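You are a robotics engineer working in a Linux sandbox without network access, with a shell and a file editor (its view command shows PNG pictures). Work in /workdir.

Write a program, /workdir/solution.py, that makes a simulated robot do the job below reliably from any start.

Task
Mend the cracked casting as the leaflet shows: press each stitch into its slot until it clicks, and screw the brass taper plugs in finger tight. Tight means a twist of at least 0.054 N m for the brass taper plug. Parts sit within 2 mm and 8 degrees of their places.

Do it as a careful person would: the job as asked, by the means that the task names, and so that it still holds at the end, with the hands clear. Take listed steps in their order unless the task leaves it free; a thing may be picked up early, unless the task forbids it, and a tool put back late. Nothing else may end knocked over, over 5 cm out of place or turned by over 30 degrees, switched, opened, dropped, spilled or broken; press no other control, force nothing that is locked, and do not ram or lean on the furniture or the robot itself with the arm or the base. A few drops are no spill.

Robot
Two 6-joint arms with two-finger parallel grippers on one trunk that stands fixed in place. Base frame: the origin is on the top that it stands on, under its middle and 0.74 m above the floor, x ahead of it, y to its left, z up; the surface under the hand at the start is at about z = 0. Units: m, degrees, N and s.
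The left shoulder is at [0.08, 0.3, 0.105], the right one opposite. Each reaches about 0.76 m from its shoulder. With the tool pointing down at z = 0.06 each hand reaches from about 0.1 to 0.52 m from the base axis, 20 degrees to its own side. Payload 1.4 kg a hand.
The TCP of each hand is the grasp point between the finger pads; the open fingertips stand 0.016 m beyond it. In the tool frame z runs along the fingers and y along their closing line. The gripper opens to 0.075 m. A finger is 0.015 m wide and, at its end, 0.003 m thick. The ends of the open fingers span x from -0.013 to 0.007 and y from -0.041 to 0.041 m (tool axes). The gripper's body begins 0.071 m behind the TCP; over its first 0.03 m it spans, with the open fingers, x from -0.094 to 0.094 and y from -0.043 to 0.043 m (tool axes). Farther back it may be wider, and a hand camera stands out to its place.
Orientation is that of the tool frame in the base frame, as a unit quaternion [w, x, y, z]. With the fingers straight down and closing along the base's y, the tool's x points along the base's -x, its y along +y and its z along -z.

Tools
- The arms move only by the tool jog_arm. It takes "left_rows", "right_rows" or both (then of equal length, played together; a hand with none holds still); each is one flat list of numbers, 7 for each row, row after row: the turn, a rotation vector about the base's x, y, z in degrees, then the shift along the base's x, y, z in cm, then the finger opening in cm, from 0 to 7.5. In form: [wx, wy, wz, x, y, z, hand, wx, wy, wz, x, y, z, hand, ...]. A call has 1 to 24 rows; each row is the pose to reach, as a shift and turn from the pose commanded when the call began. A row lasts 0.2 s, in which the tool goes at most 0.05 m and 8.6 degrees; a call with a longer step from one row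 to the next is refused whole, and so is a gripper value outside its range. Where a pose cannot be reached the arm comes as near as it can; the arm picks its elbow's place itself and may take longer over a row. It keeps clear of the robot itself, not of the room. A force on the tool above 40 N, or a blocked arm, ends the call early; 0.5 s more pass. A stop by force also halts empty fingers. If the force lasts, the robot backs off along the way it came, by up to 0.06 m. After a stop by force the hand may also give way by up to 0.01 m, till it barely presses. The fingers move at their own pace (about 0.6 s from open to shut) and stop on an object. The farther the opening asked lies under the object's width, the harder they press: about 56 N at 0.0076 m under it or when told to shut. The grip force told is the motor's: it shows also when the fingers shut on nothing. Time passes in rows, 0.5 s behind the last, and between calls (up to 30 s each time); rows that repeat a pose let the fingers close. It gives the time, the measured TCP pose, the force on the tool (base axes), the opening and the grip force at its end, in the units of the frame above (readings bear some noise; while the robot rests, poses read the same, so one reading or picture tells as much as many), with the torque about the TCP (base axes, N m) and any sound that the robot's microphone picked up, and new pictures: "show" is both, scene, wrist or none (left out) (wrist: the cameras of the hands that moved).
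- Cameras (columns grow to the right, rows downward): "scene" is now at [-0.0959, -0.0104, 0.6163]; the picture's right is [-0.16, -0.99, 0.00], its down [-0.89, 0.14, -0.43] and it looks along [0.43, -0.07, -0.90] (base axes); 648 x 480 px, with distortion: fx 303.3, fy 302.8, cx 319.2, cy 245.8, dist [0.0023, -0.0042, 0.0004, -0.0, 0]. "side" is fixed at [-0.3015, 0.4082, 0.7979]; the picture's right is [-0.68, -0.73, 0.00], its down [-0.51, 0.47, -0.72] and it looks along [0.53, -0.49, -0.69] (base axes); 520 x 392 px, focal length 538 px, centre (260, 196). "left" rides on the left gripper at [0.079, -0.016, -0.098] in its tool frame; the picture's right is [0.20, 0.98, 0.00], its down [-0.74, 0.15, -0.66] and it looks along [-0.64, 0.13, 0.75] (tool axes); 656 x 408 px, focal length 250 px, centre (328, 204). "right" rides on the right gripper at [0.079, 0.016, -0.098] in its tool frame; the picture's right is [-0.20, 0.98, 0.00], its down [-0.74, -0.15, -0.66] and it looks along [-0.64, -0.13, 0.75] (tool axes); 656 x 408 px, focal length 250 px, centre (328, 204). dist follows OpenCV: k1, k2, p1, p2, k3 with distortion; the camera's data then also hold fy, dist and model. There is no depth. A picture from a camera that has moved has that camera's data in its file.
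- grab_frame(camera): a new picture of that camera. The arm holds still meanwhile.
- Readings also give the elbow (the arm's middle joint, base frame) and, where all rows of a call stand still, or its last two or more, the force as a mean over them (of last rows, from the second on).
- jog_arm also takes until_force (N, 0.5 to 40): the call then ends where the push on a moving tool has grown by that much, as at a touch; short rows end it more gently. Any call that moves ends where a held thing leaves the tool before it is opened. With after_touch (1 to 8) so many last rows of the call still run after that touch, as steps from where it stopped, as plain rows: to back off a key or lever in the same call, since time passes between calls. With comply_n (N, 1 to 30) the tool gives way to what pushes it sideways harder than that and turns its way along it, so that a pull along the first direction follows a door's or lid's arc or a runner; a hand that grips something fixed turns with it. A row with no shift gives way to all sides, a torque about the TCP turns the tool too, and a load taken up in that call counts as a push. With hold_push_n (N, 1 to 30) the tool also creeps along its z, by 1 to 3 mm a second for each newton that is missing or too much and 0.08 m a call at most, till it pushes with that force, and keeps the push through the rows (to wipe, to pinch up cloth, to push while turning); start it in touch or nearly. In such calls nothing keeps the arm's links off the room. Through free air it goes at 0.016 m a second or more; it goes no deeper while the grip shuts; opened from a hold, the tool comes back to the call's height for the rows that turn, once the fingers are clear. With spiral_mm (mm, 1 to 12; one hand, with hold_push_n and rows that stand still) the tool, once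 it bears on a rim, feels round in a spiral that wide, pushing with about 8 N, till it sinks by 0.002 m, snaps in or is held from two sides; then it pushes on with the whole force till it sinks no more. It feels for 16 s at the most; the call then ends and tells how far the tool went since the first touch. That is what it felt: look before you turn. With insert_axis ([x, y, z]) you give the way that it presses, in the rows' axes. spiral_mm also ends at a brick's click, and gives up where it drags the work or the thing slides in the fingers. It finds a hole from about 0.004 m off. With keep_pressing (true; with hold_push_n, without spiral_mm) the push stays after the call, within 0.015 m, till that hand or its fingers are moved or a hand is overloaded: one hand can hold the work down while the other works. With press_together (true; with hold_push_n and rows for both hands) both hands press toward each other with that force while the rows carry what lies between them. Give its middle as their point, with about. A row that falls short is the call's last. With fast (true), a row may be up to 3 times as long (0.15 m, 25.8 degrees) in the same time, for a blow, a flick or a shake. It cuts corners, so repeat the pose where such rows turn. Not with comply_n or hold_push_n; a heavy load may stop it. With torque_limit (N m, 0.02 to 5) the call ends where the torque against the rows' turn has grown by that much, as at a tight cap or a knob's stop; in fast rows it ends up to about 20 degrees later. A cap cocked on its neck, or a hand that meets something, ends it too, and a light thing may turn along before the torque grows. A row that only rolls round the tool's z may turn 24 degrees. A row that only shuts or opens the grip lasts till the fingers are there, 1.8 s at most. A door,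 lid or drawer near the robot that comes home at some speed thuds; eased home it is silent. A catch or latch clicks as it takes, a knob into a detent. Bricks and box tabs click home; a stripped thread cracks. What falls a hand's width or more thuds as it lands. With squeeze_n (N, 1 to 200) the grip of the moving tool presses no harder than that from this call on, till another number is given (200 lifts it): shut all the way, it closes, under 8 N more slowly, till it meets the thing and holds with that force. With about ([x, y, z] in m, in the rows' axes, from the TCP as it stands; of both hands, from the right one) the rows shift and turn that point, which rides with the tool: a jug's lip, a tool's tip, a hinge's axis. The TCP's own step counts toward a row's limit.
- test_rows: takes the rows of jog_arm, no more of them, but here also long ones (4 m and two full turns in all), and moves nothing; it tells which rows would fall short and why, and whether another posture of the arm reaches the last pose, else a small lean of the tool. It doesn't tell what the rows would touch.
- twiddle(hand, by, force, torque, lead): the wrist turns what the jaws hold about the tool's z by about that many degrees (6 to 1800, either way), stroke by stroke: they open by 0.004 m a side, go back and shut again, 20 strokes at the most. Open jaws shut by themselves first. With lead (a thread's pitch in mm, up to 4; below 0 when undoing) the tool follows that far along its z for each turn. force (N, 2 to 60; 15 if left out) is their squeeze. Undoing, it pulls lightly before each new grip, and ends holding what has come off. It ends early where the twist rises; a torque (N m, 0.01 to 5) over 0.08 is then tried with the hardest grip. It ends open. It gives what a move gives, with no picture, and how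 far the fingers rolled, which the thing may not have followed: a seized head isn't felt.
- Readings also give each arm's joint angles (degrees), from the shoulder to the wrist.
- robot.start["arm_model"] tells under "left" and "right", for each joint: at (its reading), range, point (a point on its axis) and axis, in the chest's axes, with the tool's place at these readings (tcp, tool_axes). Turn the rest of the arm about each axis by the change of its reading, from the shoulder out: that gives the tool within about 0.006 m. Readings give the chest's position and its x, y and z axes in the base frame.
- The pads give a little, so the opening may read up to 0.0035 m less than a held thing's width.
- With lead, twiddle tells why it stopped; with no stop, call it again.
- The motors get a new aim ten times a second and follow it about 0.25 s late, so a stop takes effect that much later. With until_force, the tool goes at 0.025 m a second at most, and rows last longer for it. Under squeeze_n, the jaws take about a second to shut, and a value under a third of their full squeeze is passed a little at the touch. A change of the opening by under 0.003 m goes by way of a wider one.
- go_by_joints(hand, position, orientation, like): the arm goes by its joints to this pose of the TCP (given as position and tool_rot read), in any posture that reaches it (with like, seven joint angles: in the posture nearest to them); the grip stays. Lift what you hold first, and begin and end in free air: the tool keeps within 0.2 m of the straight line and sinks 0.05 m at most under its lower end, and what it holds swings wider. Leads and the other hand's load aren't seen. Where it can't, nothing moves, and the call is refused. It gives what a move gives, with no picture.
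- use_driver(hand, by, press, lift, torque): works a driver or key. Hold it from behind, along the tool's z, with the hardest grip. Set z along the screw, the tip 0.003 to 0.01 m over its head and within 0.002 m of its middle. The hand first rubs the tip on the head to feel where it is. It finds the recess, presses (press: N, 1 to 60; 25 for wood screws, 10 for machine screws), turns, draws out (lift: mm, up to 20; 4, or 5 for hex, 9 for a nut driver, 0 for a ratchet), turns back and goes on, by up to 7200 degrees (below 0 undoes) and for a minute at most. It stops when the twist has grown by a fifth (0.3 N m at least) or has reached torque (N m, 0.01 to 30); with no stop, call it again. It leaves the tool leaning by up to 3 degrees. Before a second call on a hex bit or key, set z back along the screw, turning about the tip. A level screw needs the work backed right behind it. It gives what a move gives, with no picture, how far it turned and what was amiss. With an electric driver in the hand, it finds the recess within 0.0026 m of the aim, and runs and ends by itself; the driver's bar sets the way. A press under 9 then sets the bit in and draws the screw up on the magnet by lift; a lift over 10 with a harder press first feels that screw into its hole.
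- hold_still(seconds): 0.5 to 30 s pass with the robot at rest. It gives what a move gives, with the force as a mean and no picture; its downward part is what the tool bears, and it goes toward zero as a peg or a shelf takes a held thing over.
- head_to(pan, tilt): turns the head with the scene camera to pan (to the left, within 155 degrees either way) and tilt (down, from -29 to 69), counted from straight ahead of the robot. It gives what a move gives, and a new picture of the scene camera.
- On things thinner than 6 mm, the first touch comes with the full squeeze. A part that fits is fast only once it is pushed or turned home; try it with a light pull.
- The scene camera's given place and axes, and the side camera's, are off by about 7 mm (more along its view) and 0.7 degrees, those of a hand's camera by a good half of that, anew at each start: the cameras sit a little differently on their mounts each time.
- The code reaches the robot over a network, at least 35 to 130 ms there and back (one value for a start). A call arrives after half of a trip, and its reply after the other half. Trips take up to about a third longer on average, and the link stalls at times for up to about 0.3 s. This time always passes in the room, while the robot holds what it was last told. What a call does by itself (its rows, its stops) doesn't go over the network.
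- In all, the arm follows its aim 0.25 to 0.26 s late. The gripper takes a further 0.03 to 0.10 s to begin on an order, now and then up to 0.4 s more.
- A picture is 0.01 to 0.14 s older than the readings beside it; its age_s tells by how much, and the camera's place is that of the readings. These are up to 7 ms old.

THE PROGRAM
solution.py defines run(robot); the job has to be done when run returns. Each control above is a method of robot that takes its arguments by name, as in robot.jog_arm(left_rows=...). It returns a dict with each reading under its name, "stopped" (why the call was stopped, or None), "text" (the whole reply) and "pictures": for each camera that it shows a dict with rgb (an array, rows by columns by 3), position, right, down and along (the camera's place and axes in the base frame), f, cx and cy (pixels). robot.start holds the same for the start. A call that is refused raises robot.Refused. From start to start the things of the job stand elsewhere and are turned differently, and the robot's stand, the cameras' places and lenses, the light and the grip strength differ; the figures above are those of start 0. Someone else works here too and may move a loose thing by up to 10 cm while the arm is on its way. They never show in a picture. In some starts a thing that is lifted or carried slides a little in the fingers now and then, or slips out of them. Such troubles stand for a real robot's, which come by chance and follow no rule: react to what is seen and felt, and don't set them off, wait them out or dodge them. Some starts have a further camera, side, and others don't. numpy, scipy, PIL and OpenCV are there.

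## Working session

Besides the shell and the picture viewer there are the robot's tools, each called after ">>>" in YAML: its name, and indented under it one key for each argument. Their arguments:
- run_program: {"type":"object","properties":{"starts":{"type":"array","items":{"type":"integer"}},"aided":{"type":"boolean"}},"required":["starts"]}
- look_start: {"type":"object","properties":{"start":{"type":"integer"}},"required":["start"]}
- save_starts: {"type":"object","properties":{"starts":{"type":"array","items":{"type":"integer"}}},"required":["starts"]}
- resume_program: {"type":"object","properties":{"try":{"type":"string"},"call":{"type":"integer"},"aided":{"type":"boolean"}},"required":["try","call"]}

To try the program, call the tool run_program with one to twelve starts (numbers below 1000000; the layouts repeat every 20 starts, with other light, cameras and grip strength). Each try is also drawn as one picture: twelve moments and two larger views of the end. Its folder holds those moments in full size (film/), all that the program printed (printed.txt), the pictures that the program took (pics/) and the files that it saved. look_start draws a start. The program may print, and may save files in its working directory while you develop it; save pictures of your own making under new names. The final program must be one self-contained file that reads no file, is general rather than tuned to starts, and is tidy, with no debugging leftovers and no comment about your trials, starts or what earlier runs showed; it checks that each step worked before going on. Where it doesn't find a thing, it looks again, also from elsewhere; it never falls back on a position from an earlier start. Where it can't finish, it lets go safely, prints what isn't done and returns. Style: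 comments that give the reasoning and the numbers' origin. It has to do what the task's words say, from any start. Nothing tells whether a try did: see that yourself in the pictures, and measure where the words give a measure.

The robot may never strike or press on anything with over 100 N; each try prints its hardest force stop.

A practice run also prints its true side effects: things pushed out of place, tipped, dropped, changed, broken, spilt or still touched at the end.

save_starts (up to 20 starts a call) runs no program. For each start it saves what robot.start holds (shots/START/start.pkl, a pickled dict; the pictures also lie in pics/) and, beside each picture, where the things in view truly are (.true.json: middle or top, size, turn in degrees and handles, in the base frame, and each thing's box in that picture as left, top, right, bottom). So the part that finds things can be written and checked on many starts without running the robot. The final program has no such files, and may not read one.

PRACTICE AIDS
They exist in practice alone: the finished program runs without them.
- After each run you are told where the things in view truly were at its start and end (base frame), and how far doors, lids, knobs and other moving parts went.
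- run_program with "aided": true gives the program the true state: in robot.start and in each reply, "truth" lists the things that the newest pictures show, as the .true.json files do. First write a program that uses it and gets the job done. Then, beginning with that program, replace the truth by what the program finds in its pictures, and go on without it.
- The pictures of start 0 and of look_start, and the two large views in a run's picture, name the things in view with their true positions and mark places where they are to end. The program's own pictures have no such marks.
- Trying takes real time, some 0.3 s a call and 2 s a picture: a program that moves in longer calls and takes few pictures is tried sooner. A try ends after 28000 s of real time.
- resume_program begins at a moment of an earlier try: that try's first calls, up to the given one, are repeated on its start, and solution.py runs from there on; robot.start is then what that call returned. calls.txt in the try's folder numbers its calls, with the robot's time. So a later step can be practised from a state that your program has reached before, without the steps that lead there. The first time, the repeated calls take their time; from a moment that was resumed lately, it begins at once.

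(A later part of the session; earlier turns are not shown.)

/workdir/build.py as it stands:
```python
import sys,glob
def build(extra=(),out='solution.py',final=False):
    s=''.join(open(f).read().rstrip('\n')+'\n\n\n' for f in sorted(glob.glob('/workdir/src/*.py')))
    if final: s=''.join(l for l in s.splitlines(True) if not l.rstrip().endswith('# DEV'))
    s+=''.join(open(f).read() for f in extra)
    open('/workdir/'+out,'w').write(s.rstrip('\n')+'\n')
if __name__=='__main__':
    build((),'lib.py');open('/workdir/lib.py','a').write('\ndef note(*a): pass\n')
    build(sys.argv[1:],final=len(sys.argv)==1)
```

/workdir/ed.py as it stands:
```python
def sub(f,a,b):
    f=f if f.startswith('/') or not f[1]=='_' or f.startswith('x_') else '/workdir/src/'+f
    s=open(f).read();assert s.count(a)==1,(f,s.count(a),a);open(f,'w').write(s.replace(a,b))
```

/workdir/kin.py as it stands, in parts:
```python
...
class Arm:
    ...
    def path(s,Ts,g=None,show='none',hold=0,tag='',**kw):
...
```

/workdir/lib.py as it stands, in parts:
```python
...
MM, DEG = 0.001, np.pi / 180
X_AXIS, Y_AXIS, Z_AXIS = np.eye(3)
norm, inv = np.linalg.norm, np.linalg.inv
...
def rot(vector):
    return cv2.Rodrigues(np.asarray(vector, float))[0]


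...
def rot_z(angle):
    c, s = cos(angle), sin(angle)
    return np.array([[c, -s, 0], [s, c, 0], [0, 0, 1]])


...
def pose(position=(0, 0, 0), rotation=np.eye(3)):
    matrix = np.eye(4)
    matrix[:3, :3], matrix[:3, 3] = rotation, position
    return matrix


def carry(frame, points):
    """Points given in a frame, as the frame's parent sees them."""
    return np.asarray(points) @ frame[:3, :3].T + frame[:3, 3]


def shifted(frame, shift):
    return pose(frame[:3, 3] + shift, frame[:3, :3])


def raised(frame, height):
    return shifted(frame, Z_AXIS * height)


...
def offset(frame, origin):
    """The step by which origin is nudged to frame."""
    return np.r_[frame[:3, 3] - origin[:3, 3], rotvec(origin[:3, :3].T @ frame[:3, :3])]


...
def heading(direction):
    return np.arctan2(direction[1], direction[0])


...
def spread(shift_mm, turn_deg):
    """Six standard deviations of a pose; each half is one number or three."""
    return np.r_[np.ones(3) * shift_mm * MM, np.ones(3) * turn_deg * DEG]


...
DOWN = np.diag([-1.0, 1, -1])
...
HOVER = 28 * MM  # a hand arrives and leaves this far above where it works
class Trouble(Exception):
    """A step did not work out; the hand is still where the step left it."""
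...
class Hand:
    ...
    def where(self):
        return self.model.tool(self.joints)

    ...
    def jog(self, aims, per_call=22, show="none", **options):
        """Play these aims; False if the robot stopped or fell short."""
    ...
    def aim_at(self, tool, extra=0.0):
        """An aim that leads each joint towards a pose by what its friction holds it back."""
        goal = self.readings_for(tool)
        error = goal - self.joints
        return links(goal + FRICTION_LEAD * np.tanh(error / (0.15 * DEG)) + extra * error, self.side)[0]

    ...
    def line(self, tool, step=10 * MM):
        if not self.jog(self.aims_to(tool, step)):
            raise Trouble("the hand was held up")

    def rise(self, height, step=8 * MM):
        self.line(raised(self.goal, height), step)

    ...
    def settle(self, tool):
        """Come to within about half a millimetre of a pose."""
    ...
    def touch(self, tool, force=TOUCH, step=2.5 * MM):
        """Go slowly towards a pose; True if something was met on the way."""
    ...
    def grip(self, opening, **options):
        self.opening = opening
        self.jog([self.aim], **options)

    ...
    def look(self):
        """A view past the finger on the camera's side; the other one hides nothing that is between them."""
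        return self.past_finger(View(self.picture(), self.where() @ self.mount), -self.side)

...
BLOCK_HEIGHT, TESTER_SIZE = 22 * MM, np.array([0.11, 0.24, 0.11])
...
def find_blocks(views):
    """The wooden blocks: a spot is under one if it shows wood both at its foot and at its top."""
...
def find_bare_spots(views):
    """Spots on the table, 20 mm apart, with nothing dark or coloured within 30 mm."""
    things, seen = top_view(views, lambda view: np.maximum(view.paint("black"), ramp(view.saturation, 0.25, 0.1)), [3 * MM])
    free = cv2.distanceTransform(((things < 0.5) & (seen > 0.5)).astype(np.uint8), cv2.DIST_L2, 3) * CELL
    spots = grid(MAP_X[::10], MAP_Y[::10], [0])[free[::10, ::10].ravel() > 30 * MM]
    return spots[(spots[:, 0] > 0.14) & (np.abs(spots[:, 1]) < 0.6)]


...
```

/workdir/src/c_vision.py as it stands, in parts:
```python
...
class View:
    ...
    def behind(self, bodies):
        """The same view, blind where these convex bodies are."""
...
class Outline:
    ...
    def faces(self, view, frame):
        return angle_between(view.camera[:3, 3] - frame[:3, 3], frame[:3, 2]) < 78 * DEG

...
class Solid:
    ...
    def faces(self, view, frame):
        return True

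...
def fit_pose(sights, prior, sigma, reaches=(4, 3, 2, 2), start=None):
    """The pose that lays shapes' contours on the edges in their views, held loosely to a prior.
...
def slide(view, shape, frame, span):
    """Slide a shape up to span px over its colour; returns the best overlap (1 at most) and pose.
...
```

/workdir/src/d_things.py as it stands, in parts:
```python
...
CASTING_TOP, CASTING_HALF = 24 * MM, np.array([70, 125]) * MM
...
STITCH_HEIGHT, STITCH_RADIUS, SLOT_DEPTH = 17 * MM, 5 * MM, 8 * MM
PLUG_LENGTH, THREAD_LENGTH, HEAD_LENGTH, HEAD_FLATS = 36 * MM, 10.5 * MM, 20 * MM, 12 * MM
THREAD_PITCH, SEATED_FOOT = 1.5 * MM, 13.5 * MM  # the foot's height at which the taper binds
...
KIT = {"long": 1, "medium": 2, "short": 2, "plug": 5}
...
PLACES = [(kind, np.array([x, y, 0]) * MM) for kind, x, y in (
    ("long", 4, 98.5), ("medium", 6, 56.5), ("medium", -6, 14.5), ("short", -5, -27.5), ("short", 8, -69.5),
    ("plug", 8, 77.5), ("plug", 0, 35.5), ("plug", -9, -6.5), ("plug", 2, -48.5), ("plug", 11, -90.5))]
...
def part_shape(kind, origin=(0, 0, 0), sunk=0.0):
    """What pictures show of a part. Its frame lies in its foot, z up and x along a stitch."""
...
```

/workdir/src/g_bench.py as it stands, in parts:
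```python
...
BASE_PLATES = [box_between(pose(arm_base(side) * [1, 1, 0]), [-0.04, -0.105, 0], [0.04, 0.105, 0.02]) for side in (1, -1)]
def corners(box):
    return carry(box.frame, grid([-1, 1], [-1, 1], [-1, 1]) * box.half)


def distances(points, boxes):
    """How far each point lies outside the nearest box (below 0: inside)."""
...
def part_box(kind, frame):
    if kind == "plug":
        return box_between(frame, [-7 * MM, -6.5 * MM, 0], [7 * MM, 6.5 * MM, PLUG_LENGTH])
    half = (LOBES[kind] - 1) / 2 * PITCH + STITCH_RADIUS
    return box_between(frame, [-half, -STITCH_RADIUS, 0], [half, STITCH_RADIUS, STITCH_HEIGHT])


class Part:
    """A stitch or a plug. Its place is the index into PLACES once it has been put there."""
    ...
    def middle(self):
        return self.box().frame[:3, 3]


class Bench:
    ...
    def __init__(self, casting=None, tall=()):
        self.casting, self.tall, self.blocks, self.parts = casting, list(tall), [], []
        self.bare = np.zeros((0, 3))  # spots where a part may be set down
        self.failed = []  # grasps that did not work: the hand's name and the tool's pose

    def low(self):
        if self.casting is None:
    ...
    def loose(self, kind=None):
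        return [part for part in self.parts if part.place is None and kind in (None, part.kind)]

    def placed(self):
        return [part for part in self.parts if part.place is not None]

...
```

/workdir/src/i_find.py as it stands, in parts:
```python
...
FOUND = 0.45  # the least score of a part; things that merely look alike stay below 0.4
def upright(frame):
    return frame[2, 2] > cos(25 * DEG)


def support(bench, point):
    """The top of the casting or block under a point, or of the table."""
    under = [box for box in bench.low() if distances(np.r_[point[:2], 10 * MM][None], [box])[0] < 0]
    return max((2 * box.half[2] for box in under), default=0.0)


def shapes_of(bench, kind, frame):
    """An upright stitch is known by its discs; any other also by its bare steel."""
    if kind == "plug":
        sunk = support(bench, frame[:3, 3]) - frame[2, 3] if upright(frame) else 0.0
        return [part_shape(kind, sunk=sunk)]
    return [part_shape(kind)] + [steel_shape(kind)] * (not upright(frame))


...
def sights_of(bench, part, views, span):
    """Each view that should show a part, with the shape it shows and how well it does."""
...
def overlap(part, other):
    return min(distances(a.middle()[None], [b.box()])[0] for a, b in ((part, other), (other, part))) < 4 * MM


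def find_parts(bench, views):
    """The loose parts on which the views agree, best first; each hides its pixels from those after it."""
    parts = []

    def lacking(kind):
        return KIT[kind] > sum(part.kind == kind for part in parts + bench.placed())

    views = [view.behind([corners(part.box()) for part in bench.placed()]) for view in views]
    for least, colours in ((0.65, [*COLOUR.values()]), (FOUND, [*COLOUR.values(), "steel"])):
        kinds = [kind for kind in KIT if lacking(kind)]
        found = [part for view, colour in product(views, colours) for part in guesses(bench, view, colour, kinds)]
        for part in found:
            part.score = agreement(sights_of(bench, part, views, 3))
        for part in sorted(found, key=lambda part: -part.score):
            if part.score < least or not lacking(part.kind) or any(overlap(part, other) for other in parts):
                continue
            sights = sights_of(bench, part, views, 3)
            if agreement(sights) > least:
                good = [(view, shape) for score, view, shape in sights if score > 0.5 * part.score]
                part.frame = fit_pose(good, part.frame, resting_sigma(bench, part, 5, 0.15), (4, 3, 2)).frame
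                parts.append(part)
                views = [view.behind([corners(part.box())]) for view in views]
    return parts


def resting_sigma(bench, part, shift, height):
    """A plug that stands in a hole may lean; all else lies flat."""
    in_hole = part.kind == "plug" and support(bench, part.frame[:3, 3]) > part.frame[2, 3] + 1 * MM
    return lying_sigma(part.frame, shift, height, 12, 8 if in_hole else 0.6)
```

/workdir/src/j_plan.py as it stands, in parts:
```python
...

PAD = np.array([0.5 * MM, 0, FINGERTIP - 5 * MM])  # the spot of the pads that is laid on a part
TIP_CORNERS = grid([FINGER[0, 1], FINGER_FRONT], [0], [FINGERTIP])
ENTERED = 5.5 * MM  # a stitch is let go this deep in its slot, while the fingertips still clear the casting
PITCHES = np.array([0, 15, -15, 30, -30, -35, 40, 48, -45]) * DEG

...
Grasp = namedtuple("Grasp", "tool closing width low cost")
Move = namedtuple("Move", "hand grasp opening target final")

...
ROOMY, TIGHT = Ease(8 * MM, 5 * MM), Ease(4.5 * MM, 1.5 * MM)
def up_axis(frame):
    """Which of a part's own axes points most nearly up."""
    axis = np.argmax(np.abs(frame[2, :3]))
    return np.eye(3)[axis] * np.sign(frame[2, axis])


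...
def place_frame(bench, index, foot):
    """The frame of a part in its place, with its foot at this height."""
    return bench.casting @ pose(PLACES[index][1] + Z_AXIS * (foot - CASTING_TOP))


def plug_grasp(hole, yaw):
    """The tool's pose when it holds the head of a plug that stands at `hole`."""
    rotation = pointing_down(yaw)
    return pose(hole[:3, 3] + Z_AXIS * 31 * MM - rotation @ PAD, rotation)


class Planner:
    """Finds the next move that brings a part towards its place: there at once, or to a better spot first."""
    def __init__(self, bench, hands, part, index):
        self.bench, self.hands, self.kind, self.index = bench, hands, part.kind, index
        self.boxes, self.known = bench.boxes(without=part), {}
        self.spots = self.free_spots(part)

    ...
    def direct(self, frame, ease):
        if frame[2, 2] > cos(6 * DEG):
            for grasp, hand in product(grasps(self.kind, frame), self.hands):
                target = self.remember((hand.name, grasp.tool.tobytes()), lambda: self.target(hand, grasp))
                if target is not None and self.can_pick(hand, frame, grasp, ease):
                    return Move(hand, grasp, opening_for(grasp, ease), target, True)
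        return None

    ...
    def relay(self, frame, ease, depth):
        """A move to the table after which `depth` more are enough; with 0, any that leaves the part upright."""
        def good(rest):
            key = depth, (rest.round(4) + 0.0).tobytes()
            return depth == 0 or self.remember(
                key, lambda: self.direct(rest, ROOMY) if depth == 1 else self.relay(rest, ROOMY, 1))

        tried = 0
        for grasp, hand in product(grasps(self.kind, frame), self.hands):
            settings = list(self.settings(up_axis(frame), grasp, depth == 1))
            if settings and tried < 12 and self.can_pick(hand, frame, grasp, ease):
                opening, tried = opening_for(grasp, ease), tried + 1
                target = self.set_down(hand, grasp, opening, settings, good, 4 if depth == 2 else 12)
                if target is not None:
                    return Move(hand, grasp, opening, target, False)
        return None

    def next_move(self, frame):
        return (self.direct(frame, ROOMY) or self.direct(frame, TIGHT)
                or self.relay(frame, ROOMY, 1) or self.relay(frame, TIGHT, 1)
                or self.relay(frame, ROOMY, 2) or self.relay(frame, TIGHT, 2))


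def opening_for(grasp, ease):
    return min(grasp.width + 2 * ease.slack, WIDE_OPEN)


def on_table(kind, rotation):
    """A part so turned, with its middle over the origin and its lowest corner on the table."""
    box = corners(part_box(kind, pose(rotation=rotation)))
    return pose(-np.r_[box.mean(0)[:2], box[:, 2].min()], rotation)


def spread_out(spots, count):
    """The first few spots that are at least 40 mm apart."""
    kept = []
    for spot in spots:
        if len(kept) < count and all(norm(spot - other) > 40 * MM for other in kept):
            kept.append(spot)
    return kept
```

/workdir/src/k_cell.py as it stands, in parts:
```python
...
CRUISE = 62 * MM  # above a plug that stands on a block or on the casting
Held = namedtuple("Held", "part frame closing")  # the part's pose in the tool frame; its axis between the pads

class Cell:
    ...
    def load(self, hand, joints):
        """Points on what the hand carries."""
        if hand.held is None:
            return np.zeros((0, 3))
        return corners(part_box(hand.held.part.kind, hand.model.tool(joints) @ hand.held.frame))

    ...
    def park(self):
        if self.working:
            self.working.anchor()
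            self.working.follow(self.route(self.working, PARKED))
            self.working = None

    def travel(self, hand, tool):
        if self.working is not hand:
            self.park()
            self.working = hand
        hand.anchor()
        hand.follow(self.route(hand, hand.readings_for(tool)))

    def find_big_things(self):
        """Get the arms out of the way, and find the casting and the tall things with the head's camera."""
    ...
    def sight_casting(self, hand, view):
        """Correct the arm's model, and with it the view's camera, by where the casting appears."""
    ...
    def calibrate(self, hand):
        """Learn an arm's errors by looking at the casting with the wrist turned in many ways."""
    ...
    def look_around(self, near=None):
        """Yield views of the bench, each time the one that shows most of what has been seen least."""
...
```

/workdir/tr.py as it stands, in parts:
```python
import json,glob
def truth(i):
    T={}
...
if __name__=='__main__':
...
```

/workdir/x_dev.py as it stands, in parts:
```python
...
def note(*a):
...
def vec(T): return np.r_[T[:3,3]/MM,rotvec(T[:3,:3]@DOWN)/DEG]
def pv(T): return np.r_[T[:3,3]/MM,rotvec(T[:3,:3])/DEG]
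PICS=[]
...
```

```bash
cd /workdir && python3 -c "
from tr import truth
for t in truth(14): print({k:v for k,v in t.items() if k not in('box',)})
" | cut -c1-260; cat runs/014_start7/printed.txt | cut -c1-170 | head -60; cat runs/020_start25/notes.txt | tail -22
```

```text
{'name': 'long stitch', 'centre': [0.244, 0.102, 0.009], 'size': [0.01, 0.073, 0.017], 'yaw': 101.0, 'tilt': 0, 'foot_top_z': [0.0, 0.017]}
{'name': 'brass taper plug', 'centre': [0.223, -0.36, 0.018], 'size': [0.012, 0.014, 0.036], 'yaw': -44.0, 'tilt': 0, 'foot_top_z': [0.0, 0.036]}
{'name': 'medium stitch', 'centre': [0.357, 0.166, 0.009], 'size': [0.01, 0.052, 0.017], 'yaw': -143.0, 'tilt': 0, 'foot_top_z': [0.0, 0.017]}
{'name': 'brass taper plug', 'centre': [0.285, -0.509, 0.018], 'size': [0.012, 0.014, 0.036], 'yaw': 95.0, 'tilt': 0, 'foot_top_z': [0.0, 0.036]}
{'name': 'medium stitch', 'centre': [0.264, 0.028, 0.009], 'size': [0.01, 0.052, 0.017], 'yaw': 162.0, 'tilt': 0, 'foot_top_z': [0.0, 0.017]}
{'name': 'brass taper plug', 'centre': [0.452, -0.33, 0.018], 'size': [0.012, 0.014, 0.036], 'yaw': 17.0, 'tilt': 0, 'foot_top_z': [0.0, 0.036]}
{'name': 'short stitch', 'centre': [0.248, -0.066, 0.009], 'size': [0.01, 0.031, 0.017], 'yaw': -112.0, 'tilt': 0, 'foot_top_z': [0.0, 0.017]}
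{'name': 'brass taper plug', 'centre': [0.331, -0.235, 0.031], 'size': [0.012, 0.014, 0.036], 'yaw': 15.0, 'tilt': 12, 'foot_top_z': [0.012, 0.05]}
{'name': 'short stitch', 'centre': [0.436, -0.138, 0.009], 'size': [0.01, 0.031, 0.017], 'yaw': -134.0, 'tilt': 0, 'foot_top_z': [0.0, 0.017]}
{'name': 'brass taper plug', 'centre': [0.255, -0.444, 0.006], 'size': [0.012, 0.014, 0.036], 'yaw': 67.0, 'tilt': 90, 'foot_top_z': [-0.003, 0.015]}
{'name': 'yellow plug', 'centre': [0.385, 0.287, 0.006], 'size': [0.012, 0.012, 0.062], 'yaw': 179.0, 'tilt': 90, 'foot_top_z': [0.0, 0.012]}
{'name': 'black plug', 'centre': [0.353, 0.231, 0.006], 'size': [0.012, 0.012, 0.062], 'yaw': 179.0, 'tilt': 90, 'foot_top_z': [0.0, 0.012]}
{'name': 'blue plug', 'centre': [0.321, 0.287, 0.006], 'size': [0.012, 0.012, 0.062], 'yaw': 179.0, 'tilt': 90, 'foot_top_z': [0.0, 0.012]}
{'name': 'winding tester', 'centre': [0.51, 0.405, 0.055], 'size': [0.24, 0.11, 0.11], 'yaw': -90.0, 'tilt': 0, 'foot_top_z': [0.0, 0.11]}
{'name': 'brown plug', 'centre': [0.289, 0.231, 0.006], 'size': [0.012, 0.012, 0.062], 'yaw': 179.0, 'tilt': 90, 'foot_top_z': [0.0, 0.012]}
{'name': 'red plug', 'centre': [0.257, 0.287, 0.006], 'size': [0.012, 0.012, 0.062], 'yaw': 179.0, 'tilt': 90, 'foot_top_z': [0.0, 0.012]}
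10 None ([0.281, -0.187, 0.031], 33.0, 0, [0.014, 0.049])
grip lag6 -0.64 F [1.6 0.  1.5] Mz 0.03 gap 11.9 7.1  
-5 lag6 1.54 F [2.6 1.3 2.2] Mz 0.16 gap 12.1 8.4  
-10 lag6 1.52 F [1.9 1.9 1.3] Mz 0.14 gap 12.2 9.1  
-15 lag6 1.47 F [3.  0.6 1.9] Mz 0.13 gap 12.4 10.6  
-20 lag6 1.61 F [2.9 0.9 0.8] Mz 0.12 gap 12.8 11.8  
-25 lag6 1.59 F [3.  0.3 0.4] Mz 0.13 gap 12.8 12.6  
-30 lag6 1.39 F [ 2.9  0.6 -0.1] Mz 0.09 gap 12.8 12.7  
-35 lag6 1.30 F [ 3.   0.6 -0.4] Mz 0.11 gap 12.8 12.3  
-40 lag6 1.21 F [3.3 1.3 0.7] Mz 0.07 gap 12.6 11.5  
20 None ([0.281, -0.187, 0.031], 33.0, 0, [0.014, 0.049])
grip lag6 0.44 F [ 0.5 -0.1  1.5] Mz 0.03 gap 11.3 19.7  
-5 lag6 1.55 F [2.4 0.5 2.4] Mz 0.12 gap 11.3 19.3  
-10 lag6 2.40 F [2.7 1.6 2.1] Mz 0.27 gap 11.5 19.7  
-15 lag6 2.60 F [3.9 1.2 1.8] Mz 0.28 gap 12.1 22.5  
-20 lag6 2.45 F [4.  1.2 2.1] Mz 0.28 gap 12.2 23.7  
-25 lag6 1.75 F [4.1 0.5 1.4] Mz 0.2 gap 12.4 22.4  
-30 lag6 1.93 F [2.  1.3 2.6] Mz 0.19 gap 12.8 22.3  
-35 lag6 1.62 F [2.  1.3 1.4] Mz 0.16 gap 12.8 22.5  
-40 lag6 1.63 F [1.8 0.9 0.9] Mz 0.12 gap 12.6 22.7  
20 0.1 ([0.281, -0.187, 0.031], 30.0, 0, [0.014, 0.049])
grip lag6 -0.50 F [-2.2 -0.5  0. ] Mz -0.03 gap 11.3 21.0  
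lim lag6 0.00 F [-0.6 -0.1  0.4] Mz 0.0 gap 11.3 20.8 stopped in row 4 (right hand): the torque grew by the amount asked; the commanded pose is now the measured one {'sto
-1.7362428939200496
20 0.15 ([0.281, -0.187, 0.031], 30.0, 0, [0.014, 0.049])
grip lag6 0.90 F [ 3.7  0.3 -0.4] Mz 0.03 gap 11.3 20.6  
lim lag6 0.00 F [-0.1 -1.3  1.3] Mz 0.04 gap 11.3 21.2 stopped in row 4 (right hand): the torque grew by the amount asked; the commanded pose is now the measured one {'st
-3.9185611711323896
35 0.2 ([0.281, -0.187, 0.031], 30.0, 0, [0.014, 0.049])
grip lag6 0.48 F [-2.8 -1.1 -0.4] Mz -0.01 gap 11.0 34.4  
lim lag6 0.00 F [-1.1 -0.5  1. ] Mz 0.03 gap 11.2 35.0 stopped in row 4 (right hand): the torque grew by the amount asked; the commanded pose is now the measured one {'st
-2.7763415974161725
200 None ([0.281, -0.187, 0.031], 30.0, 0, [0.014, 0.049])
grip lag6 0.56 F [-2.5 -2.2  0.1] Mz 0.03 gap 11.0 52.3  
-5 lag6 2.94 F [1.6 2.1 0.2] Mz 0.36 gap 11.0 51.8  
-10 lag6 4.11 F [3.4 2.8 2.8] Mz 0.66 gap 11.2 52.1  
-15 lag6 4.43 F [2.4 2.6 1.8] Mz 0.66 gap 11.5 52.1  
-20 lag6 4.34 F [4.1 2.1 3. ] Mz 0.61 gap 11.9 52.1  
-25 lag6 3.95 F [3.  0.9 2. ] Mz 0.55 gap 12.1 52.2  
-30 lag6 3.38 F [2.4 0.8 1. ] Mz 0.49 gap 12.2 51.9  
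-35 lag6 3.14 F [3.1 1.6 1.1] Mz 0.42 gap 12.4 52.3  
-40 lag6 2.88 F [5.1 0.9 0.3] Mz 0.34 gap 12.2 52.1  
([0.281, -0.187, 0.031], 30.0, 0, [0.014, 0.049])
104.5029046535492cat: runs/020_start25/notes.txt: No such file or directory
```

```bash
cd /workdir && cat > /tmp/p1.py <<'EOF'
import sys;sys.path.insert(0,'/workdir')
from ed import sub
# bench
sub('g_bench.py','''        self.failed = []  # grasps that did not work: the hand's name and the tool's pose
''','''        self.failed = []  # grasps that did not work: the hand's name and the tool's pose
        self.missed = []  # parts that were not there when a hand came for them
''')
sub('i_find.py','''    """The loose parts on which the views agree, best first; each hides its pixels from those after it."""
    parts = []

    def lacking(kind):
        return KIT[kind] > sum(part.kind == kind for part in parts + bench.placed())

    views = [view.behind([corners(part.box()) for part in bench.placed()]) for view in views]
''','''    """The parts, besides the known ones, on which the views agree; each hides its pixels from those after it."""
    parts = []

    def lacking(kind):
        return KIT[kind] > sum(part.kind == kind for part in parts + bench.parts)

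    def ruled_out(part):
        return (any(overlap(part, other) for other in parts + bench.parts)
                or sum(overlap(part, other) for other in bench.missed) > 1)

    views = [view.behind([corners(box) for box in BASE_PLATES + [part.box() for part in bench.parts]]) for view in views]
''')
sub('i_find.py','''not lacking(part.kind) or any(overlap(part, other) for other in parts):''','''not lacking(part.kind) or ruled_out(part):''')
sub('j_plan.py','PAD = np.array([0.5 * MM,','PAD = np.array([-0.5 * MM,')
sub('j_plan.py','''Move = namedtuple("Move", "hand grasp opening target final")''','''Move = namedtuple("Move", "part hand grasp opening target final")''')
sub('j_plan.py','''        self.bench, self.hands, self.kind, self.index = bench, hands, part.kind, index
''','''        self.bench, self.hands, self.part, self.kind, self.index = bench, hands, part, part.kind, index
''')
sub('j_plan.py','return Move(hand, grasp, opening_for(grasp, ease), target, True)','return Move(self.part, hand, grasp, opening_for(grasp, ease), target, True)')
sub('j_plan.py','return Move(hand, grasp, opening, target, False)','return Move(self.part, hand, grasp, opening, target, False)')
sub('j_plan.py','''    def next_move(self, frame):
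        return (self.direct(frame, ROOMY) or self.direct(frame, TIGHT)
                or self.relay(frame, ROOMY, 1) or self.relay(frame, TIGHT, 1)
                or self.relay(frame, ROOMY, 2) or self.relay(frame, TIGHT, 2))
''','''
def next_move(bench, hands, index):
    """The easiest move towards filling a place, with any part of its kind."""
    planners = [Planner(bench, hands, part, index) for part in bench.loose(PLACES[index][0])]
    for depth, ease, planner in product(range(3), (ROOMY, TIGHT), planners):
        move = planner.relay(planner.part.frame, ease, depth) if depth else planner.direct(planner.part.frame, ease)
        if move:
            return move
    return None


def move_aside(bench, hands, parts):
    """A move that takes one of these parts to a free spot of the table."""
    moves = (Planner(bench, hands, part, None).relay(part.frame, ease, 0) for ease, part in product((ROOMY, TIGHT), parts))
    return next(filter(None, moves), None)
''')
sub('j_plan.py','''def spread_out(''','''def at_rest(kind, frame):
    """The pose in which a part comes to rest on the table when it is let go with a slight lean."""
    level = rot(np.cross(frame[:3, :3] @ up_axis(frame), Z_AXIS)) @ frame[:3, :3]
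    return shifted(on_table(kind, level), part_box(kind, frame).frame[:3, 3] * [1, 1, 0])


def spread_out(''')
EOF
python3 /tmp/p1.py
cat > src/l_job.py <<'EOF'
# ---------------------------------------------------------------- the job

TWIST = 0.15  # N m: well above the 0.054 asked for, and below the 0.28 at which the pads roll over the hex
FINGER_TIGHT = 25  # N of squeeze


class Job(Cell):

    # ---- finding parts

    def survey(self, near=None):
        """Look around until the whole kit is accounted for; the first time, map the bench as well."""
        bench, views = self.bench, []
        known = bench.parts
        for view in self.look_around(near):
            views.append(view)
            if len(views) >= (12 if near is None else 4) and len(views) % 4 == 0:
                if near is None:
                    bench.blocks, bench.bare = find_blocks(views), find_bare_spots(views)
                bench.parts = [part for part in known if part.place is not None or not gone(bench, part, views)]
                bench.parts += find_parts(bench, views)
                note("survey", len(views), [(p.kind, round(p.score, 2)) for p in bench.loose()])  # DEV
                if len(bench.parts) == len(PLACES) or len(views) >= 32:
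                    return

    def refind(self, hand, part):
        """From just above a part, find exactly where it lies; False if not where or how it was thought to."""
        view = hand.look()
        self.sight_casting(hand, view)
        view = view.behind([corners(other.box()) for other in self.bench.parts if other is not part
                            and other.kind == part.kind])
        frames = [part.frame]
        if part.kind == "plug" and not upright(part.frame):
            box = part.box().frame
            frames.append(pose(box[:3, 3], rot_z(np.pi) @ box[:3, :3]) @ pose(-Z_AXIS * PLUG_LENGTH / 2))
        shapes, found = shapes_of(self.bench, part.kind, part.frame), []
        for frame in frames:
            start = max((slide(view, shape, frame, 16) for shape in shapes), key=lambda found: found[0])[1]
            fit = fit_pose([(view, shape) for shape in shapes], frame, resting_sigma(self.bench, part, 8, 1.5), start=start)
            found.append((max(slide(view, shape, fit.frame, 1)[0] for shape in shapes), fit.frame))
        score, frame = max(found, key=lambda found: found[0])
        note("refind", part.kind, "%.2f" % score, offset(frame, part.frame) / spread(1, 1), fit.matched, fit.in_sight, true_of(frame, part))  # DEV
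        if score < FOUND:
            self.bench.missed.append(copy.copy(part))
            raise Trouble(f"the {part.kind} part is not where it was")
        same = (np.abs(offset(frame, part.frame)) < spread(12, (20, 20, 35))).all()
        part.frame = frame
        return same

    def watch(self, hand, sigma, span=3):
        """Look at the casting and at the held part, and learn how that sits in the fingers."""
        held, view = hand.held, hand.look()
        if hand.gap < 4 * MM:
            raise Trouble("the part has slipped out")
        self.sight_casting(hand, view)
        frame = hand.where() @ held.frame
        if sigma is None:
            frame, sigma = raised(frame, CASTING_TOP - frame[2, 3]), spread((3, 3, 0.15), (0.5, 1, 1.5))
        shape = part_shape(held.part.kind)
        if shape.faces(view, frame):
            score, start = slide(view, shape, frame, span)
            fit = fit_pose([(view, shape)], frame, sigma, (3, 2, 2), start)
            note("watch", "%.2f" % score, fit.matched, fit.in_sight, offset(fit.frame, hand.where() @ held.frame) / spread(1, 1), pv(DOWN4 @ inv(hand.where()) @ fit.frame), true_of(fit.frame, held.part))  # DEV
            if fit.matched > 0.5 * fit.in_sight:
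                frame = fit.frame
        hand.held = held._replace(frame=inv(hand.where()) @ frame)
        return frame

    # ---- taking and setting down

    def pick(self, move):
        """Grasp a part and lift it; False if it has to be planned for anew."""
        part, hand, grasp = move.part, move.hand, move.grasp
        self.travel(hand, raised(part.frame @ grasp.tool, HOVER))
        hand.grip(move.opening)
        if not self.refind(hand, part):
            return False
        tool = part.frame @ grasp.tool
        self.bench.failed.append((hand.name, tool))
        hand.settle(raised(tool, HOVER - 8 * MM))
        if hand.touch(raised(tool, -6 * MM * grasp.low)):
            if not grasp.low or hand.goal[2, 3] > tool[2, 3] + 3 * MM:
                raise Trouble("the fingers met something on the way down")
            tool = raised(hand.goal, 1.2 * MM)
            part.frame = tool @ inv(grasp.tool)
        hand.settle(tool)
        hand.grip(0, squeeze_n=200)
        note("gripped", hand.gap / MM, true_of(part.frame, part))  # DEV
        if not grasp.width - 4.5 * MM < hand.gap < grasp.width + 3 * MM:
            hand.grip(move.opening)
            raise Trouble("the fingers did not close on the part")
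        hand.held = Held(part, inv(grasp.tool) if upright(part.frame) else inv(hand.where()) @ part.frame, move)
        hand.line(shifted(hand.goal, part.frame[:3, :3] @ up_axis(part.frame) * HOVER), 6 * MM)
        self.bench.failed.pop()
        return True

    def put_down(self, hand, target):
        held = hand.held
        self.travel(hand, raised(target @ inv(held.frame), HOVER))
        self.watch(hand, spread(2, 1), 10)
        tool = target @ inv(hand.held.frame)
        if not hand.touch(raised(tool, -12 * MM)) or hand.goal[2, 3] > tool[2, 3] + 10 * MM:
            raise Trouble("the table was not where it should be")
        held.part.frame = at_rest(held.part.kind, hand.where() @ hand.held.frame)
        self.release(hand, held.move.opening)
        hand.rise(HOVER)

    def release(self, hand, opening):
        hand.held = None
        hand.grip(opening)

    # ---- putting a part into its place

    def insert(self, hand, target):
        """Enter the held part. A single picture leaves its height vague, so it is first stood beside its place."""
        plug = hand.held.part.kind == "plug"
        beside = shifted(target, self.bench.casting[:3, :3] @ BESIDE[plug])
        self.travel(hand, raised(beside @ inv(hand.held.frame), HOVER))
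        for aside in np.array([(0, 0, 0), (0, 0, 0), (1, 0, 0), (-1, 0, 0), (0, 1, 0), (0, -1, 0)]) * MM:
            self.watch(hand, spread(2, (0.5, 1, 1.5)), 12)
            hand.settle(raised(beside, 8 * MM) @ inv(hand.held.frame))
            if not hand.touch(raised(hand.goal, -18 * MM)):
                raise Trouble("the casting was not where it should be")
            self.watch(hand, None, 8)
            hand.rise(3 * MM)
            above = shifted(target, aside + Z_AXIS * 2.5 * MM)
            for _ in range(3):
                hand.settle(above @ inv(hand.held.frame))
                miss = offset(self.watch(hand, spread((1.5, 1.5, 0.15), (0.3, 0.5, 1))), above)
                note("miss", miss / spread(1, 1))  # DEV
                if norm(miss[:2]) < 0.5 * MM and abs(miss[5]) < 0.7 * DEG:
                    break
            tool = shifted(target, aside) @ inv(hand.held.frame)
            tips = carry(tool, TIP_CORNERS)[:, 2].min() - CASTING_TOP
            hand.touch(raised(tool, -min(ENTERED, tips - 1.5 * MM)), step=1.5 * MM)
            depth = CASTING_TOP - self.watch(hand, spread((1, 1, 0.1), 0.3))[2, 3]
            note("depth", depth / MM, "tips", tips / MM)  # DEV
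            if depth > (0.7 if plug else 2.5) * MM:
                return
            hand.rise(depth + 10 * MM)
        raise Trouble("the part does not go in")

    def press(self, hand, index):
        """Let go of a stitch that has entered, and press on its middle until it clicks."""
        part, heard = hand.held.part, len(hand.sounds)
        tool = hand.goal
        self.release(hand, 19 * MM)
        part.frame, part.place = place_frame(self.bench, index, CASTING_TOP - SLOT_DEPTH), index
        tips = TIP_CORNERS @ tool[:3, :3].T
        tip = tips[tips[:, 2] < tips[:, 2].min() + 1 * MM].mean(0)
        tool = pose(carry(part.frame, Z_AXIS * STITCH_HEIGHT) - tip, tool[:3, :3])
        hand.rise(18 * MM)
        hand.grip(0)
        self.sight_casting(hand, hand.look())
        for force in (14, 24, 34):
            hand.settle(raised(tool, 6 * MM))
            hand.touch(raised(tool, -15 * MM), force, 1.5 * MM)
            note("pressed", force, offset(hand.where(), tool) / spread(1, 1))  # DEV
            if any("snap" in sound or "click" in sound for sound in hand.sounds[heard:]):
                hand.rise(HOVER)
                return
        raise Trouble("the stitch did not click")

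    def twist(self, hand, hole, angle, push=0.0):
        """Turn the hand clockwise about the hole, sinking with the thread; returns how far it got."""
        start = hand.goal
        tools = [raised(hole @ pose(rotation=rot_z(-turn)) @ inv(hole) @ start, -push - THREAD_PITCH * turn / (2 * np.pi))
                 for turn in np.linspace(0, angle, round(angle / (7.5 * DEG)) + 1)[1:]]
        hand.goal = tools[-1]
        if hand.jog([hand.aim_at(tool) for tool in tools], per_call=24, torque_limit=TWIST):
            return angle
        if "torque" not in str(hand.reply["stopped"]):
            raise Trouble("the hand was held up")
        return (heading(start[:3, 0]) - heading(hand.goal[:3, 0]) + 20 * DEG) % (2 * np.pi) - 20 * DEG

    def plug_foot(self, hand, index, foot):
        """The height of the foot of a plug that stands in its hole between the open fingers."""
        view, frame = hand.look(), place_frame(self.bench, index, foot)
        self.sight_casting(hand, view)
        frame[:3, :3] = rot_z(heading(hand.where()[:3, 0]))
        tries = [(*slide(view, part_shape("plug", sunk=CASTING_TOP - z), pose([*frame[:2, 3], z], frame[:3, :3]), 1), z)
                 for z in np.arange(12, 25) * MM]
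        score, frame, foot = max(tries, key=lambda found: found[0])
        fit = fit_pose([(view, part_shape("plug", sunk=CASTING_TOP - foot))], pose([*frame[:2, 3], foot], frame[:3, :3]),
                       spread((0.3, 0.3, 2), (0.3, 0.3, 15)))
        note("foot", "%.2f" % score, foot / MM, fit.frame[2, 3] / MM, fit.matched, fit.in_sight, true_of(fit.frame, Part("plug", frame)))  # DEV
        if score < FOUND:
            raise Trouble("the plug does not stand in its hole")
        return fit.frame[2, 3]

    def screw(self, hand, index):
        """Screw a plug that has entered home, stroke by stroke, until the twist stops two strokes running."""
        part = hand.held.part
        yaw, length = Planner(self.bench, self.hands, part, index).stroke(hand)
        foot, stops = CASTING_TOP - 1.5 * MM, 0
        turned = self.twist(hand, place_frame(self.bench, index, foot), length, push=1.5 * MM)
        part.place = index
        for stroke in range(round(10 * 2 * np.pi / length)):
            self.release(hand, 22 * MM)
            foot -= THREAD_PITCH * turned / (2 * np.pi)
            part.frame = place_frame(self.bench, index, foot)
            note("stroke", stroke, turned / DEG, foot / MM)  # DEV
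            if stops or stroke % 3 == 0:
                foot = self.plug_foot(hand, index, foot)
            if stops >= 2 and foot < SEATED_FOOT + 1.2 * MM:
                hand.rise(HOVER)
                return
            hole = place_frame(self.bench, index, foot)
            tool = plug_grasp(hole, yaw)
            back = np.linspace(heading(-hand.goal[:3, 0]), yaw, 2)
            back[0] = yaw - (yaw - back[0] + 20 * DEG) % (2 * np.pi) + 20 * DEG
            aims = [hand.aim_at(plug_grasp(hole, turn)) for turn in np.linspace(*back, int((back[1] - back[0]) / (18 * DEG)) + 2)[1:]]
            hand.goal = tool
            if not hand.jog(aims, fast=True):
                raise Trouble("the hand was held up")
            hand.settle(tool)
            hand.grip(0, squeeze_n=FINGER_TIGHT)
            if hand.gap < 8 * MM:
                raise Trouble("the plug does not stand in its hole")
            turned = self.twist(hand, hole, length)
            stops = stops + 1 if turned < length else 0
        raise Trouble("the plug does not come tight")

    # ---- the whole

    def choose(self, index):
        """What lies on the casting goes first, then a part for this place, else what hems such a part in."""
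        bench, kind = self.bench, PLACES[index][0]
        in_the_way = [part for part in bench.loose() if support(bench, part.middle()) > BLOCK_HEIGHT]
        neighbours = [part for part in bench.loose() if any(
            other is not part and distances(corners(part.box()), [other.box()]).min() < 35 * MM for other in bench.loose(kind))]
        return (move_aside(bench, self.hands, in_the_way) or next_move(bench, self.hands, index)
                or move_aside(bench, self.hands, neighbours))

    def fill(self, index):
        kind, spot = PLACES[index][0], place_frame(self.bench, index, 0)[:3, 3]
        for _ in range(12):
            move = self.choose(index)
            if move is None:
                if not self.bench.loose(kind) or not self.bench.failed:
                    raise Trouble(f"no {kind} part was found that a hand can take")
                self.bench.failed.clear()
                continue
            note("MOVE", index, move.part.kind, move.hand.name, move.final, move.opening / MM, vec(move.part.frame @ move.grasp.tool), vec(move.target @ move.grasp.tool))  # DEV
            try:
                if not self.pick(move):
                    continue
                if not move.final:
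                    self.put_down(move.hand, move.target)
                    continue
                self.insert(move.hand, move.target)
                (self.screw if kind == "plug" else self.press)(move.hand, index)
                return
            except Trouble as trouble:
                print(f"Place {index + 1}: {trouble}; trying again.")
                note("TROUBLE", trouble)  # DEV
                self.let_go()
                self.bench.parts.remove(move.part)
                self.survey(near=move.hand.where()[:3, 3] * [1, 1, 0])
        raise Trouble("twelve moves were not enough")

    def let_go(self):
        """Get the working hand free and empty: what it holds goes back to where it came from."""
        hand = self.working
        if hand is None:
            return
        if hand.held is None or hand.gap < 4 * MM:
            self.release(hand, max(hand.gap + 8 * MM, 19 * MM))
        hand.goal = hand.where()
        hand.rise(HOVER)
        if hand.held:
            self.put_down(hand, hand.held.part.frame)


def gone(bench, part, views):
    """Whether views that should show a part do not."""
    sights = sights_of(bench, part, views, 8)
    return len(sights) >= 2 and max(score for score, _, _ in sights) < FOUND


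def run(robot):
    job, done = Job(robot), 0
    try:
        job.find_big_things()
        for hand in job.hands:
            job.calibrate(hand)
        job.survey()
        while done < len(PLACES):
            job.fill(done)
            done += 1
    except (Trouble, robot.Refused) as trouble:
        print(f"Stopped: {trouble}.")
    try:
        if done < len(PLACES):
            job.let_go()
        job.park()
    except (Trouble, robot.Refused) as trouble:
        print(f"The hand could not be taken clear: {trouble}.")
    left = [f"{kind} (place {k + 1})" for k, (kind, _) in enumerate(PLACES) if k >= done]
    print("Not done: " + ", ".join(left) if left else "All five stitches clicked home, and all five plugs are tight.")
EOF
python3 - <<'EOF'
import sys;sys.path.insert(0,'/workdir')
from ed import sub
sub('k_cell.py','''Held = namedtuple("Held", "part frame closing")  # the part's pose in the tool frame; its axis between the pads''','''Held = namedtuple("Held", "part frame move")  # the frame is the part's pose in the tool frame''')
sub('j_plan.py','''PITCHES = ''','''BESIDE = {False: np.array([0, -10.5, 0]) * MM, True: np.array([14, 0, 0]) * MM}  # bare top by a slot, by a hole
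PITCHES = ''')
EOF
cat >> x_dev.py <<'EOF'
DOWN4=pose(rotation=DOWN)
NAME={'long':'long stitch','medium':'medium stitch','short':'short stitch','plug':'brass taper plug'}
def true_of(frame,part):
    c=part_box(part.kind,frame).frame[:3,3]
    L=[t for t in TRUTH.get('now',[]) if t['name']==NAME[part.kind]]
    s='| me %s'%(c/MM)
    if not L: return s
    t=min(L,key=lambda t:norm(t['centre']-c))
    return s+' true %s y%d t%d'%(np.array(t['centre'])/MM,t['yaw'],t['tilt'])
def dump(job,name):
    rb=job.robot;job.robot=None;R=[h.reply for h in job.hands]
    for h in job.hands: h.robot=None;h.reply={k:v for k,v in h.reply.items() if k!='pictures'}
    import copyreg
    def enc(o):
        if isinstance(o,(Box,Held,Move,Grasp)): return ('@nt',type(o).__name__,[enc(x) for x in o])
        if isinstance(o,(Job,Hand,ArmModel,Bench,Part)):
            if id(o) in seen: return ('@ref',id(o))
            seen.add(id(o));return ('@obj',type(o).__name__,id(o),{k:enc(v) for k,v in o.__dict__.items()})
        if isinstance(o,list): return [enc(x) for x in o]
        return o
    seen=set();pickle.dump((CALLS[0],enc(job)),open(name,'wb'));note('DUMP',name,'call',CALLS[0])
    job.robot=rb
    for h,r in zip(job.hands,R): h.robot=rb;h.reply=r
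def undump(name,robot):
    seen={}
    def dec(o):
        if isinstance(o,list): return [dec(x) for x in o]
        if isinstance(o,tuple) and o and isinstance(o[0],str):
            if o[0]=='@nt': return globals()[o[1]](*[dec(x) for x in o[2]])
            if o[0]=='@ref': return seen[o[1]]
            if o[0]=='@obj':
                x=seen[o[2]]=object.__new__(globals()[o[1]]);x.__dict__.update({k:dec(v) for k,v in o[3].items()});return x
        return o
    n,d=pickle.load(open(name,'rb'));job=dec(d);job.robot=robot;CALLS[0]=n
    for h in job.hands: h.robot=robot
    return job
CALLS=[0]
class Counted:
    def __init__(s,r): s.r=r
    def __getattr__(s,k):
        a=getattr(s.r,k)
        if k in('start','Refused'): return a
        def f(**kw):
            CALLS[0]+=1;return a(**kw)
        return f
_fill=Job.fill
def fill(self,index):
    dump(self,'fill%d.pkl'%index);return _fill(self,index)
Job.fill=fill
_run=run
def run(robot):
    try: _run(Counted(robot))
    finally:
        pickle.dump([{k:v for k,v in d.items() if k!='pic'}|{'pic':{k:v for k,v in d['pic'].items() if k!='rgb'}} for d in PICS],open('pics.pkl','wb'))
EOF
python3 build.py x_dev.py && python3 -c "import solution" && head -30 runs/019_start20/calls.txt | cut -c1-200; ls runs/019_start20 runs/019_start20/pics | head -50
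```

```text
1 4.0 s jog_arm
2 8.0 s jog_arm
3 9.1 s head_to
4 10.8 s head_to
5 15.4 s jog_arm
6 16.6 s jog_arm
7 17.5 s jog_arm
8 18.5 s jog_arm
9 19.4 s jog_arm
10 20.6 s jog_arm
11 21.6 s jog_arm
12 24.3 s jog_arm
13 25.0 s jog_arm
14 26.1 s jog_arm
15 29.8 s jog_arm
16 30.5 s jog_arm
17 31.5 s jog_arm
18 34.5 s jog_arm
19 35.3 s jog_arm
20 36.2 s jog_arm
21 39.9 s jog_arm
22 40.6 s jog_arm
23 41.6 s jog_arm
24 44.4 s jog_arm
25 45.2 s jog_arm
26 46.1 s jog_arm
27 51.2 s jog_arm
28 56.3 s jog_arm
29 59.3 s jog_arm
30 60.4 s jog_arm
runs/019_start20:
calls.txt
film
film.png
notes.txt
pics
printed.txt
solution.py
survey.pkl

runs/019_start20/pics:
000_left.json
000_left.png
000_right.json
000_right.png
000_scene.json
000_scene.png
000_side.json
000_side.png
004_scene.json
004_scene.png
005_scene.json
005_scene.png
009_right.json
009_right.png
011_right.json
011_right.png
013_right.json
013_right.png
017_right.json
017_right.png
021_right.json
021_right.png
025_right.json
025_right.png
029_right.json
029_right.png
032_right.json
032_right.png
040_left.json
040_left.png
043_left.json
043_left.png
045_left.json
045_left.png
051_left.json
051_left.png
057_left.json
057_left.png
062_left.json
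```

>>> run_program:
  starts: [7,9,15]
  aided: true

```text
start 7: the program ran to its end; ended at 752 s after 503 calls; force stops 0; side effects: none; picture: runs/021_start7/film.png
truly, at the start (base frame, m): long stitch middle [0.315, 0.21, 0.009], turned -148.0 degrees; brass taper plug middle [0.393, -0.2, 0.018], turned 12.0 degrees; medium stitch middle [0.212, 0.119, 0.009], turned -39.0 degrees; brass taper plug middle [0.256, -0.526, 0.018], turned -21.0 degrees; medium stitch middle [0.186, -0.134, 0.009], turned -125.0 degrees; brass taper plug middle [0.375, -0.505, 0.018], turned -72.0 degrees; short stitch middle [0.403, -0.112, 0.009], turned -66.0 degrees; brass taper plug middle [0.384, -0.264, 0.018], turned 28.0 degrees; short stitch middle [0.182, -0.033, 0.009], turned 179.0 degrees; brass taper plug middle [0.327, -0.462, 0.018], turned -138.0 degrees; yellow plug middle [0.335, 0.337, 0.006], turned 179.0 degrees; black plug middle [0.303, 0.281, 0.006], turned 179.0 degrees; drilled block middle [0.302, -0.388, 0.011], turned -114.0 degrees; blue plug middle [0.271, 0.337, 0.006], turned 179.0 degrees; winding tester middle [0.46, 0.455, 0.055], turned -90.0 degrees; brown plug middle [0.239, 0.281, 0.006], turned 179.0 degrees
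truly, at the end (base frame, m): long stitch middle [0.294, -0.082, 0.025], turned -90.0 degrees; brass taper plug middle [0.393, -0.2, 0.018], turned 12.0 degrees; medium stitch middle [0.284, -0.166, 0.025], turned -91.0 degrees; brass taper plug middle [0.298, -0.103, 0.039], turned 99.0 degrees; medium stitch middle [0.296, -0.124, 0.025], turned 90.0 degrees; brass taper plug middle [0.375, -0.505, 0.018], turned -72.0 degrees; short stitch middle [0.285, -0.208, 0.025], turned -90.0 degrees; brass taper plug middle [0.384, -0.264, 0.018], turned 28.0 degrees; short stitch middle [0.298, -0.25, 0.025], turned 90.0 degrees; brass taper plug middle [0.327, -0.462, 0.018], turned -138.0 degrees; red plug middle [0.207, 0.337, 0.006], turned 179.0 degrees; drilled block middle [0.302, -0.388, 0.011], turned -114.0 degrees; blue plug middle [0.271, 0.337, 0.006], turned 179.0 degrees; grey plug middle [0.175, 0.281, 0.006], turned 179.0 degrees; brown plug middle [0.239, 0.281, 0.006], turned 179.0 degrees; yellow plug middle [0.335, 0.337, 0.006], turned 179.0 degrees
Stopped: row 1 steps farther than a row can; nothing moved.
Not done: plug (place 6), plug (place 7), plug (place 8), plug (place 9), plug (place 10)

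start 9: the program ran to its end; ended at 661 s after 405 calls; force stops 0; side effects: none; picture: runs/021_start9/film.png
truly, at the start (base frame, m): long stitch middle [0.199, 0.005, 0.009], turned -137.0 degrees; brass taper plug middle [0.383, -0.401, 0.018], turned 7.0 degrees; medium stitch middle [0.177, -0.085, 0.009], turned 146.0 degrees; brass taper plug middle [0.192, -0.533, 0.018], turned -99.0 degrees; medium stitch middle [0.361, 0.093, 0.009], turned -112.0 degrees; brass taper plug middle [0.354, -0.6, 0.018], turned 169.0 degrees; short stitch middle [0.384, -0.07, 0.009], turned -11.0 degrees; brass taper plug middle [0.229, -0.56, 0.018], turned 108.0 degrees; short stitch middle [0.391, -0.21, 0.009], turned 28.0 degrees; brass taper plug middle [0.359, -0.445, 0.018], turned -111.0 degrees; winding tester middle [0.46, 0.355, 0.055], turned -90.0 degrees; yellow plug middle [0.335, 0.237, 0.006], turned 179.0 degrees; leaflet middle [0.549, -0.194, 0.133], turned -93.0 degrees; blue plug middle [0.271, 0.237, 0.006], turned 179.0 degrees; black plug middle [0.303, 0.181, 0.006], turned 179.0 degrees; brown plug middle [0.239, 0.181, 0.006], turned 179.0 degrees
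truly, at the end (base frame, m): long stitch middle [0.294, -0.182, 0.025], turned 90.0 degrees; brass taper plug middle [0.383, -0.401, 0.018], turned 7.0 degrees; medium stitch middle [0.296, -0.224, 0.025], turned 90.0 degrees; brass taper plug middle [0.192, -0.533, 0.018], turned -99.0 degrees; medium stitch middle [0.284, -0.266, 0.025], turned 90.0 degrees; brass taper plug middle [0.354, -0.6, 0.018], turned 169.0 degrees; short stitch middle [0.298, -0.35, 0.025], turned -90.0 degrees; brass taper plug middle [0.298, -0.203, 0.039], turned -157.0 degrees; short stitch middle [0.285, -0.308, 0.025], turned -91.0 degrees; brass taper plug middle [0.359, -0.445, 0.018], turned -111.0 degrees; drilled block middle [0.29, -0.52, 0.011], turned -90.0 degrees; red plug middle [0.207, 0.237, 0.006], turned 179.0 degrees; electric motor middle [0.435, 0.62, 0.073], turned -90.0 degrees; blue plug middle [0.271, 0.237, 0.006], turned 179.0 degrees; grey plug middle [0.175, 0.181, 0.006], turned 179.0 degrees; yellow plug middle [0.335, 0.237, 0.006], turned 179.0 degrees
Place 2: the fingers met something on the way down; trying again.
Place 3: the fingers met something on the way down; trying again.
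Place 3: the fingers met something on the way down; trying again.
Place 3: the fingers met something on the way down; trying again.
Stopped: row 1 steps farther than a row can; nothing moved.
Not done: plug (place 6), plug (place 7), plug (place 8), plug (place 9), plug (place 10)

start 15: the program ran to its end; ended at 650 s after 446 calls; force stops 0; side effects: none; picture: runs/021_start15/film.png
truly, at the start (base frame, m): long stitch middle [0.388, 0.146, 0.009], turned -67.0 degrees; brass taper plug middle [0.394, -0.325, 0.018], turned 18.0 degrees; medium stitch middle [0.397, -0.006, 0.009], turned -45.0 degrees; brass taper plug middle [0.371, -0.398, 0.018], turned 157.0 degrees; medium stitch middle [0.175, -0.05, 0.009], turned -17.0 degrees; brass taper plug middle [0.196, -0.27, 0.018], turned 157.0 degrees; short stitch middle [0.205, 0.219, 0.009], turned 45.0 degrees; brass taper plug middle [0.176, -0.229, 0.018], turned -113.0 degrees; short stitch middle [0.359, 0.09, 0.009], turned -47.0 degrees; brass taper plug middle [0.241, -0.531, 0.018], turned 114.0 degrees; yellow plug middle [0.335, 0.337, 0.006], turned 179.0 degrees; black plug middle [0.303, 0.281, 0.006], turned 179.0 degrees; blue plug middle [0.271, 0.337, 0.006], turned 179.0 degrees; winding tester middle [0.46, 0.455, 0.055], turned -90.0 degrees; leaflet middle [0.554, -0.186, 0.133], turned -97.0 degrees; brown plug middle [0.239, 0.281, 0.006], turned 179.0 degrees
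truly, at the end (base frame, m): long stitch middle [0.294, -0.082, 0.025], turned -90.0 degrees; brass taper plug middle [0.394, -0.325, 0.018], turned 18.0 degrees; medium stitch middle [0.334, 0.038, 0.005], turned 12.0 degrees; brass taper plug middle [0.371, -0.398, 0.018], turned 157.0 degrees; medium stitch middle [0.175, -0.05, 0.009], turned -17.0 degrees; brass taper plug middle [0.196, -0.27, 0.018], turned 157.0 degrees; short stitch middle [0.205, 0.219, 0.009], turned 45.0 degrees; brass taper plug middle [0.176, -0.229, 0.018], turned -113.0 degrees; short stitch middle [0.359, 0.09, 0.009], turned -47.0 degrees; brass taper plug middle [0.241, -0.531, 0.018], turned 114.0 degrees; grooved block middle [0.238, 0.11, 0.01], turned -55.0 degrees; leaflet middle [0.554, -0.186, 0.133], turned -97.0 degrees; red plug middle [0.207, 0.337, 0.006], turned 179.0 degrees; black plug middle [0.303, 0.281, 0.006], turned 179.0 degrees; blue plug middle [0.271, 0.337, 0.006], turned 179.0 degrees; grey plug middle [0.175, 0.281, 0.006], turned 179.0 degrees
Place 1: the part does not go in; trying again.
Place 1: the part does not go in; trying again.
Place 2: the medium part is not where it was; trying again.
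Stopped: out of reach.
The hand could not be taken clear: out of reach.
Not done: medium (place 2), medium (place 3), short (place 4), short (place 5), plug (place 6), plug (place 7), plug (place 8), plug (place 9), plug (place 10)
```

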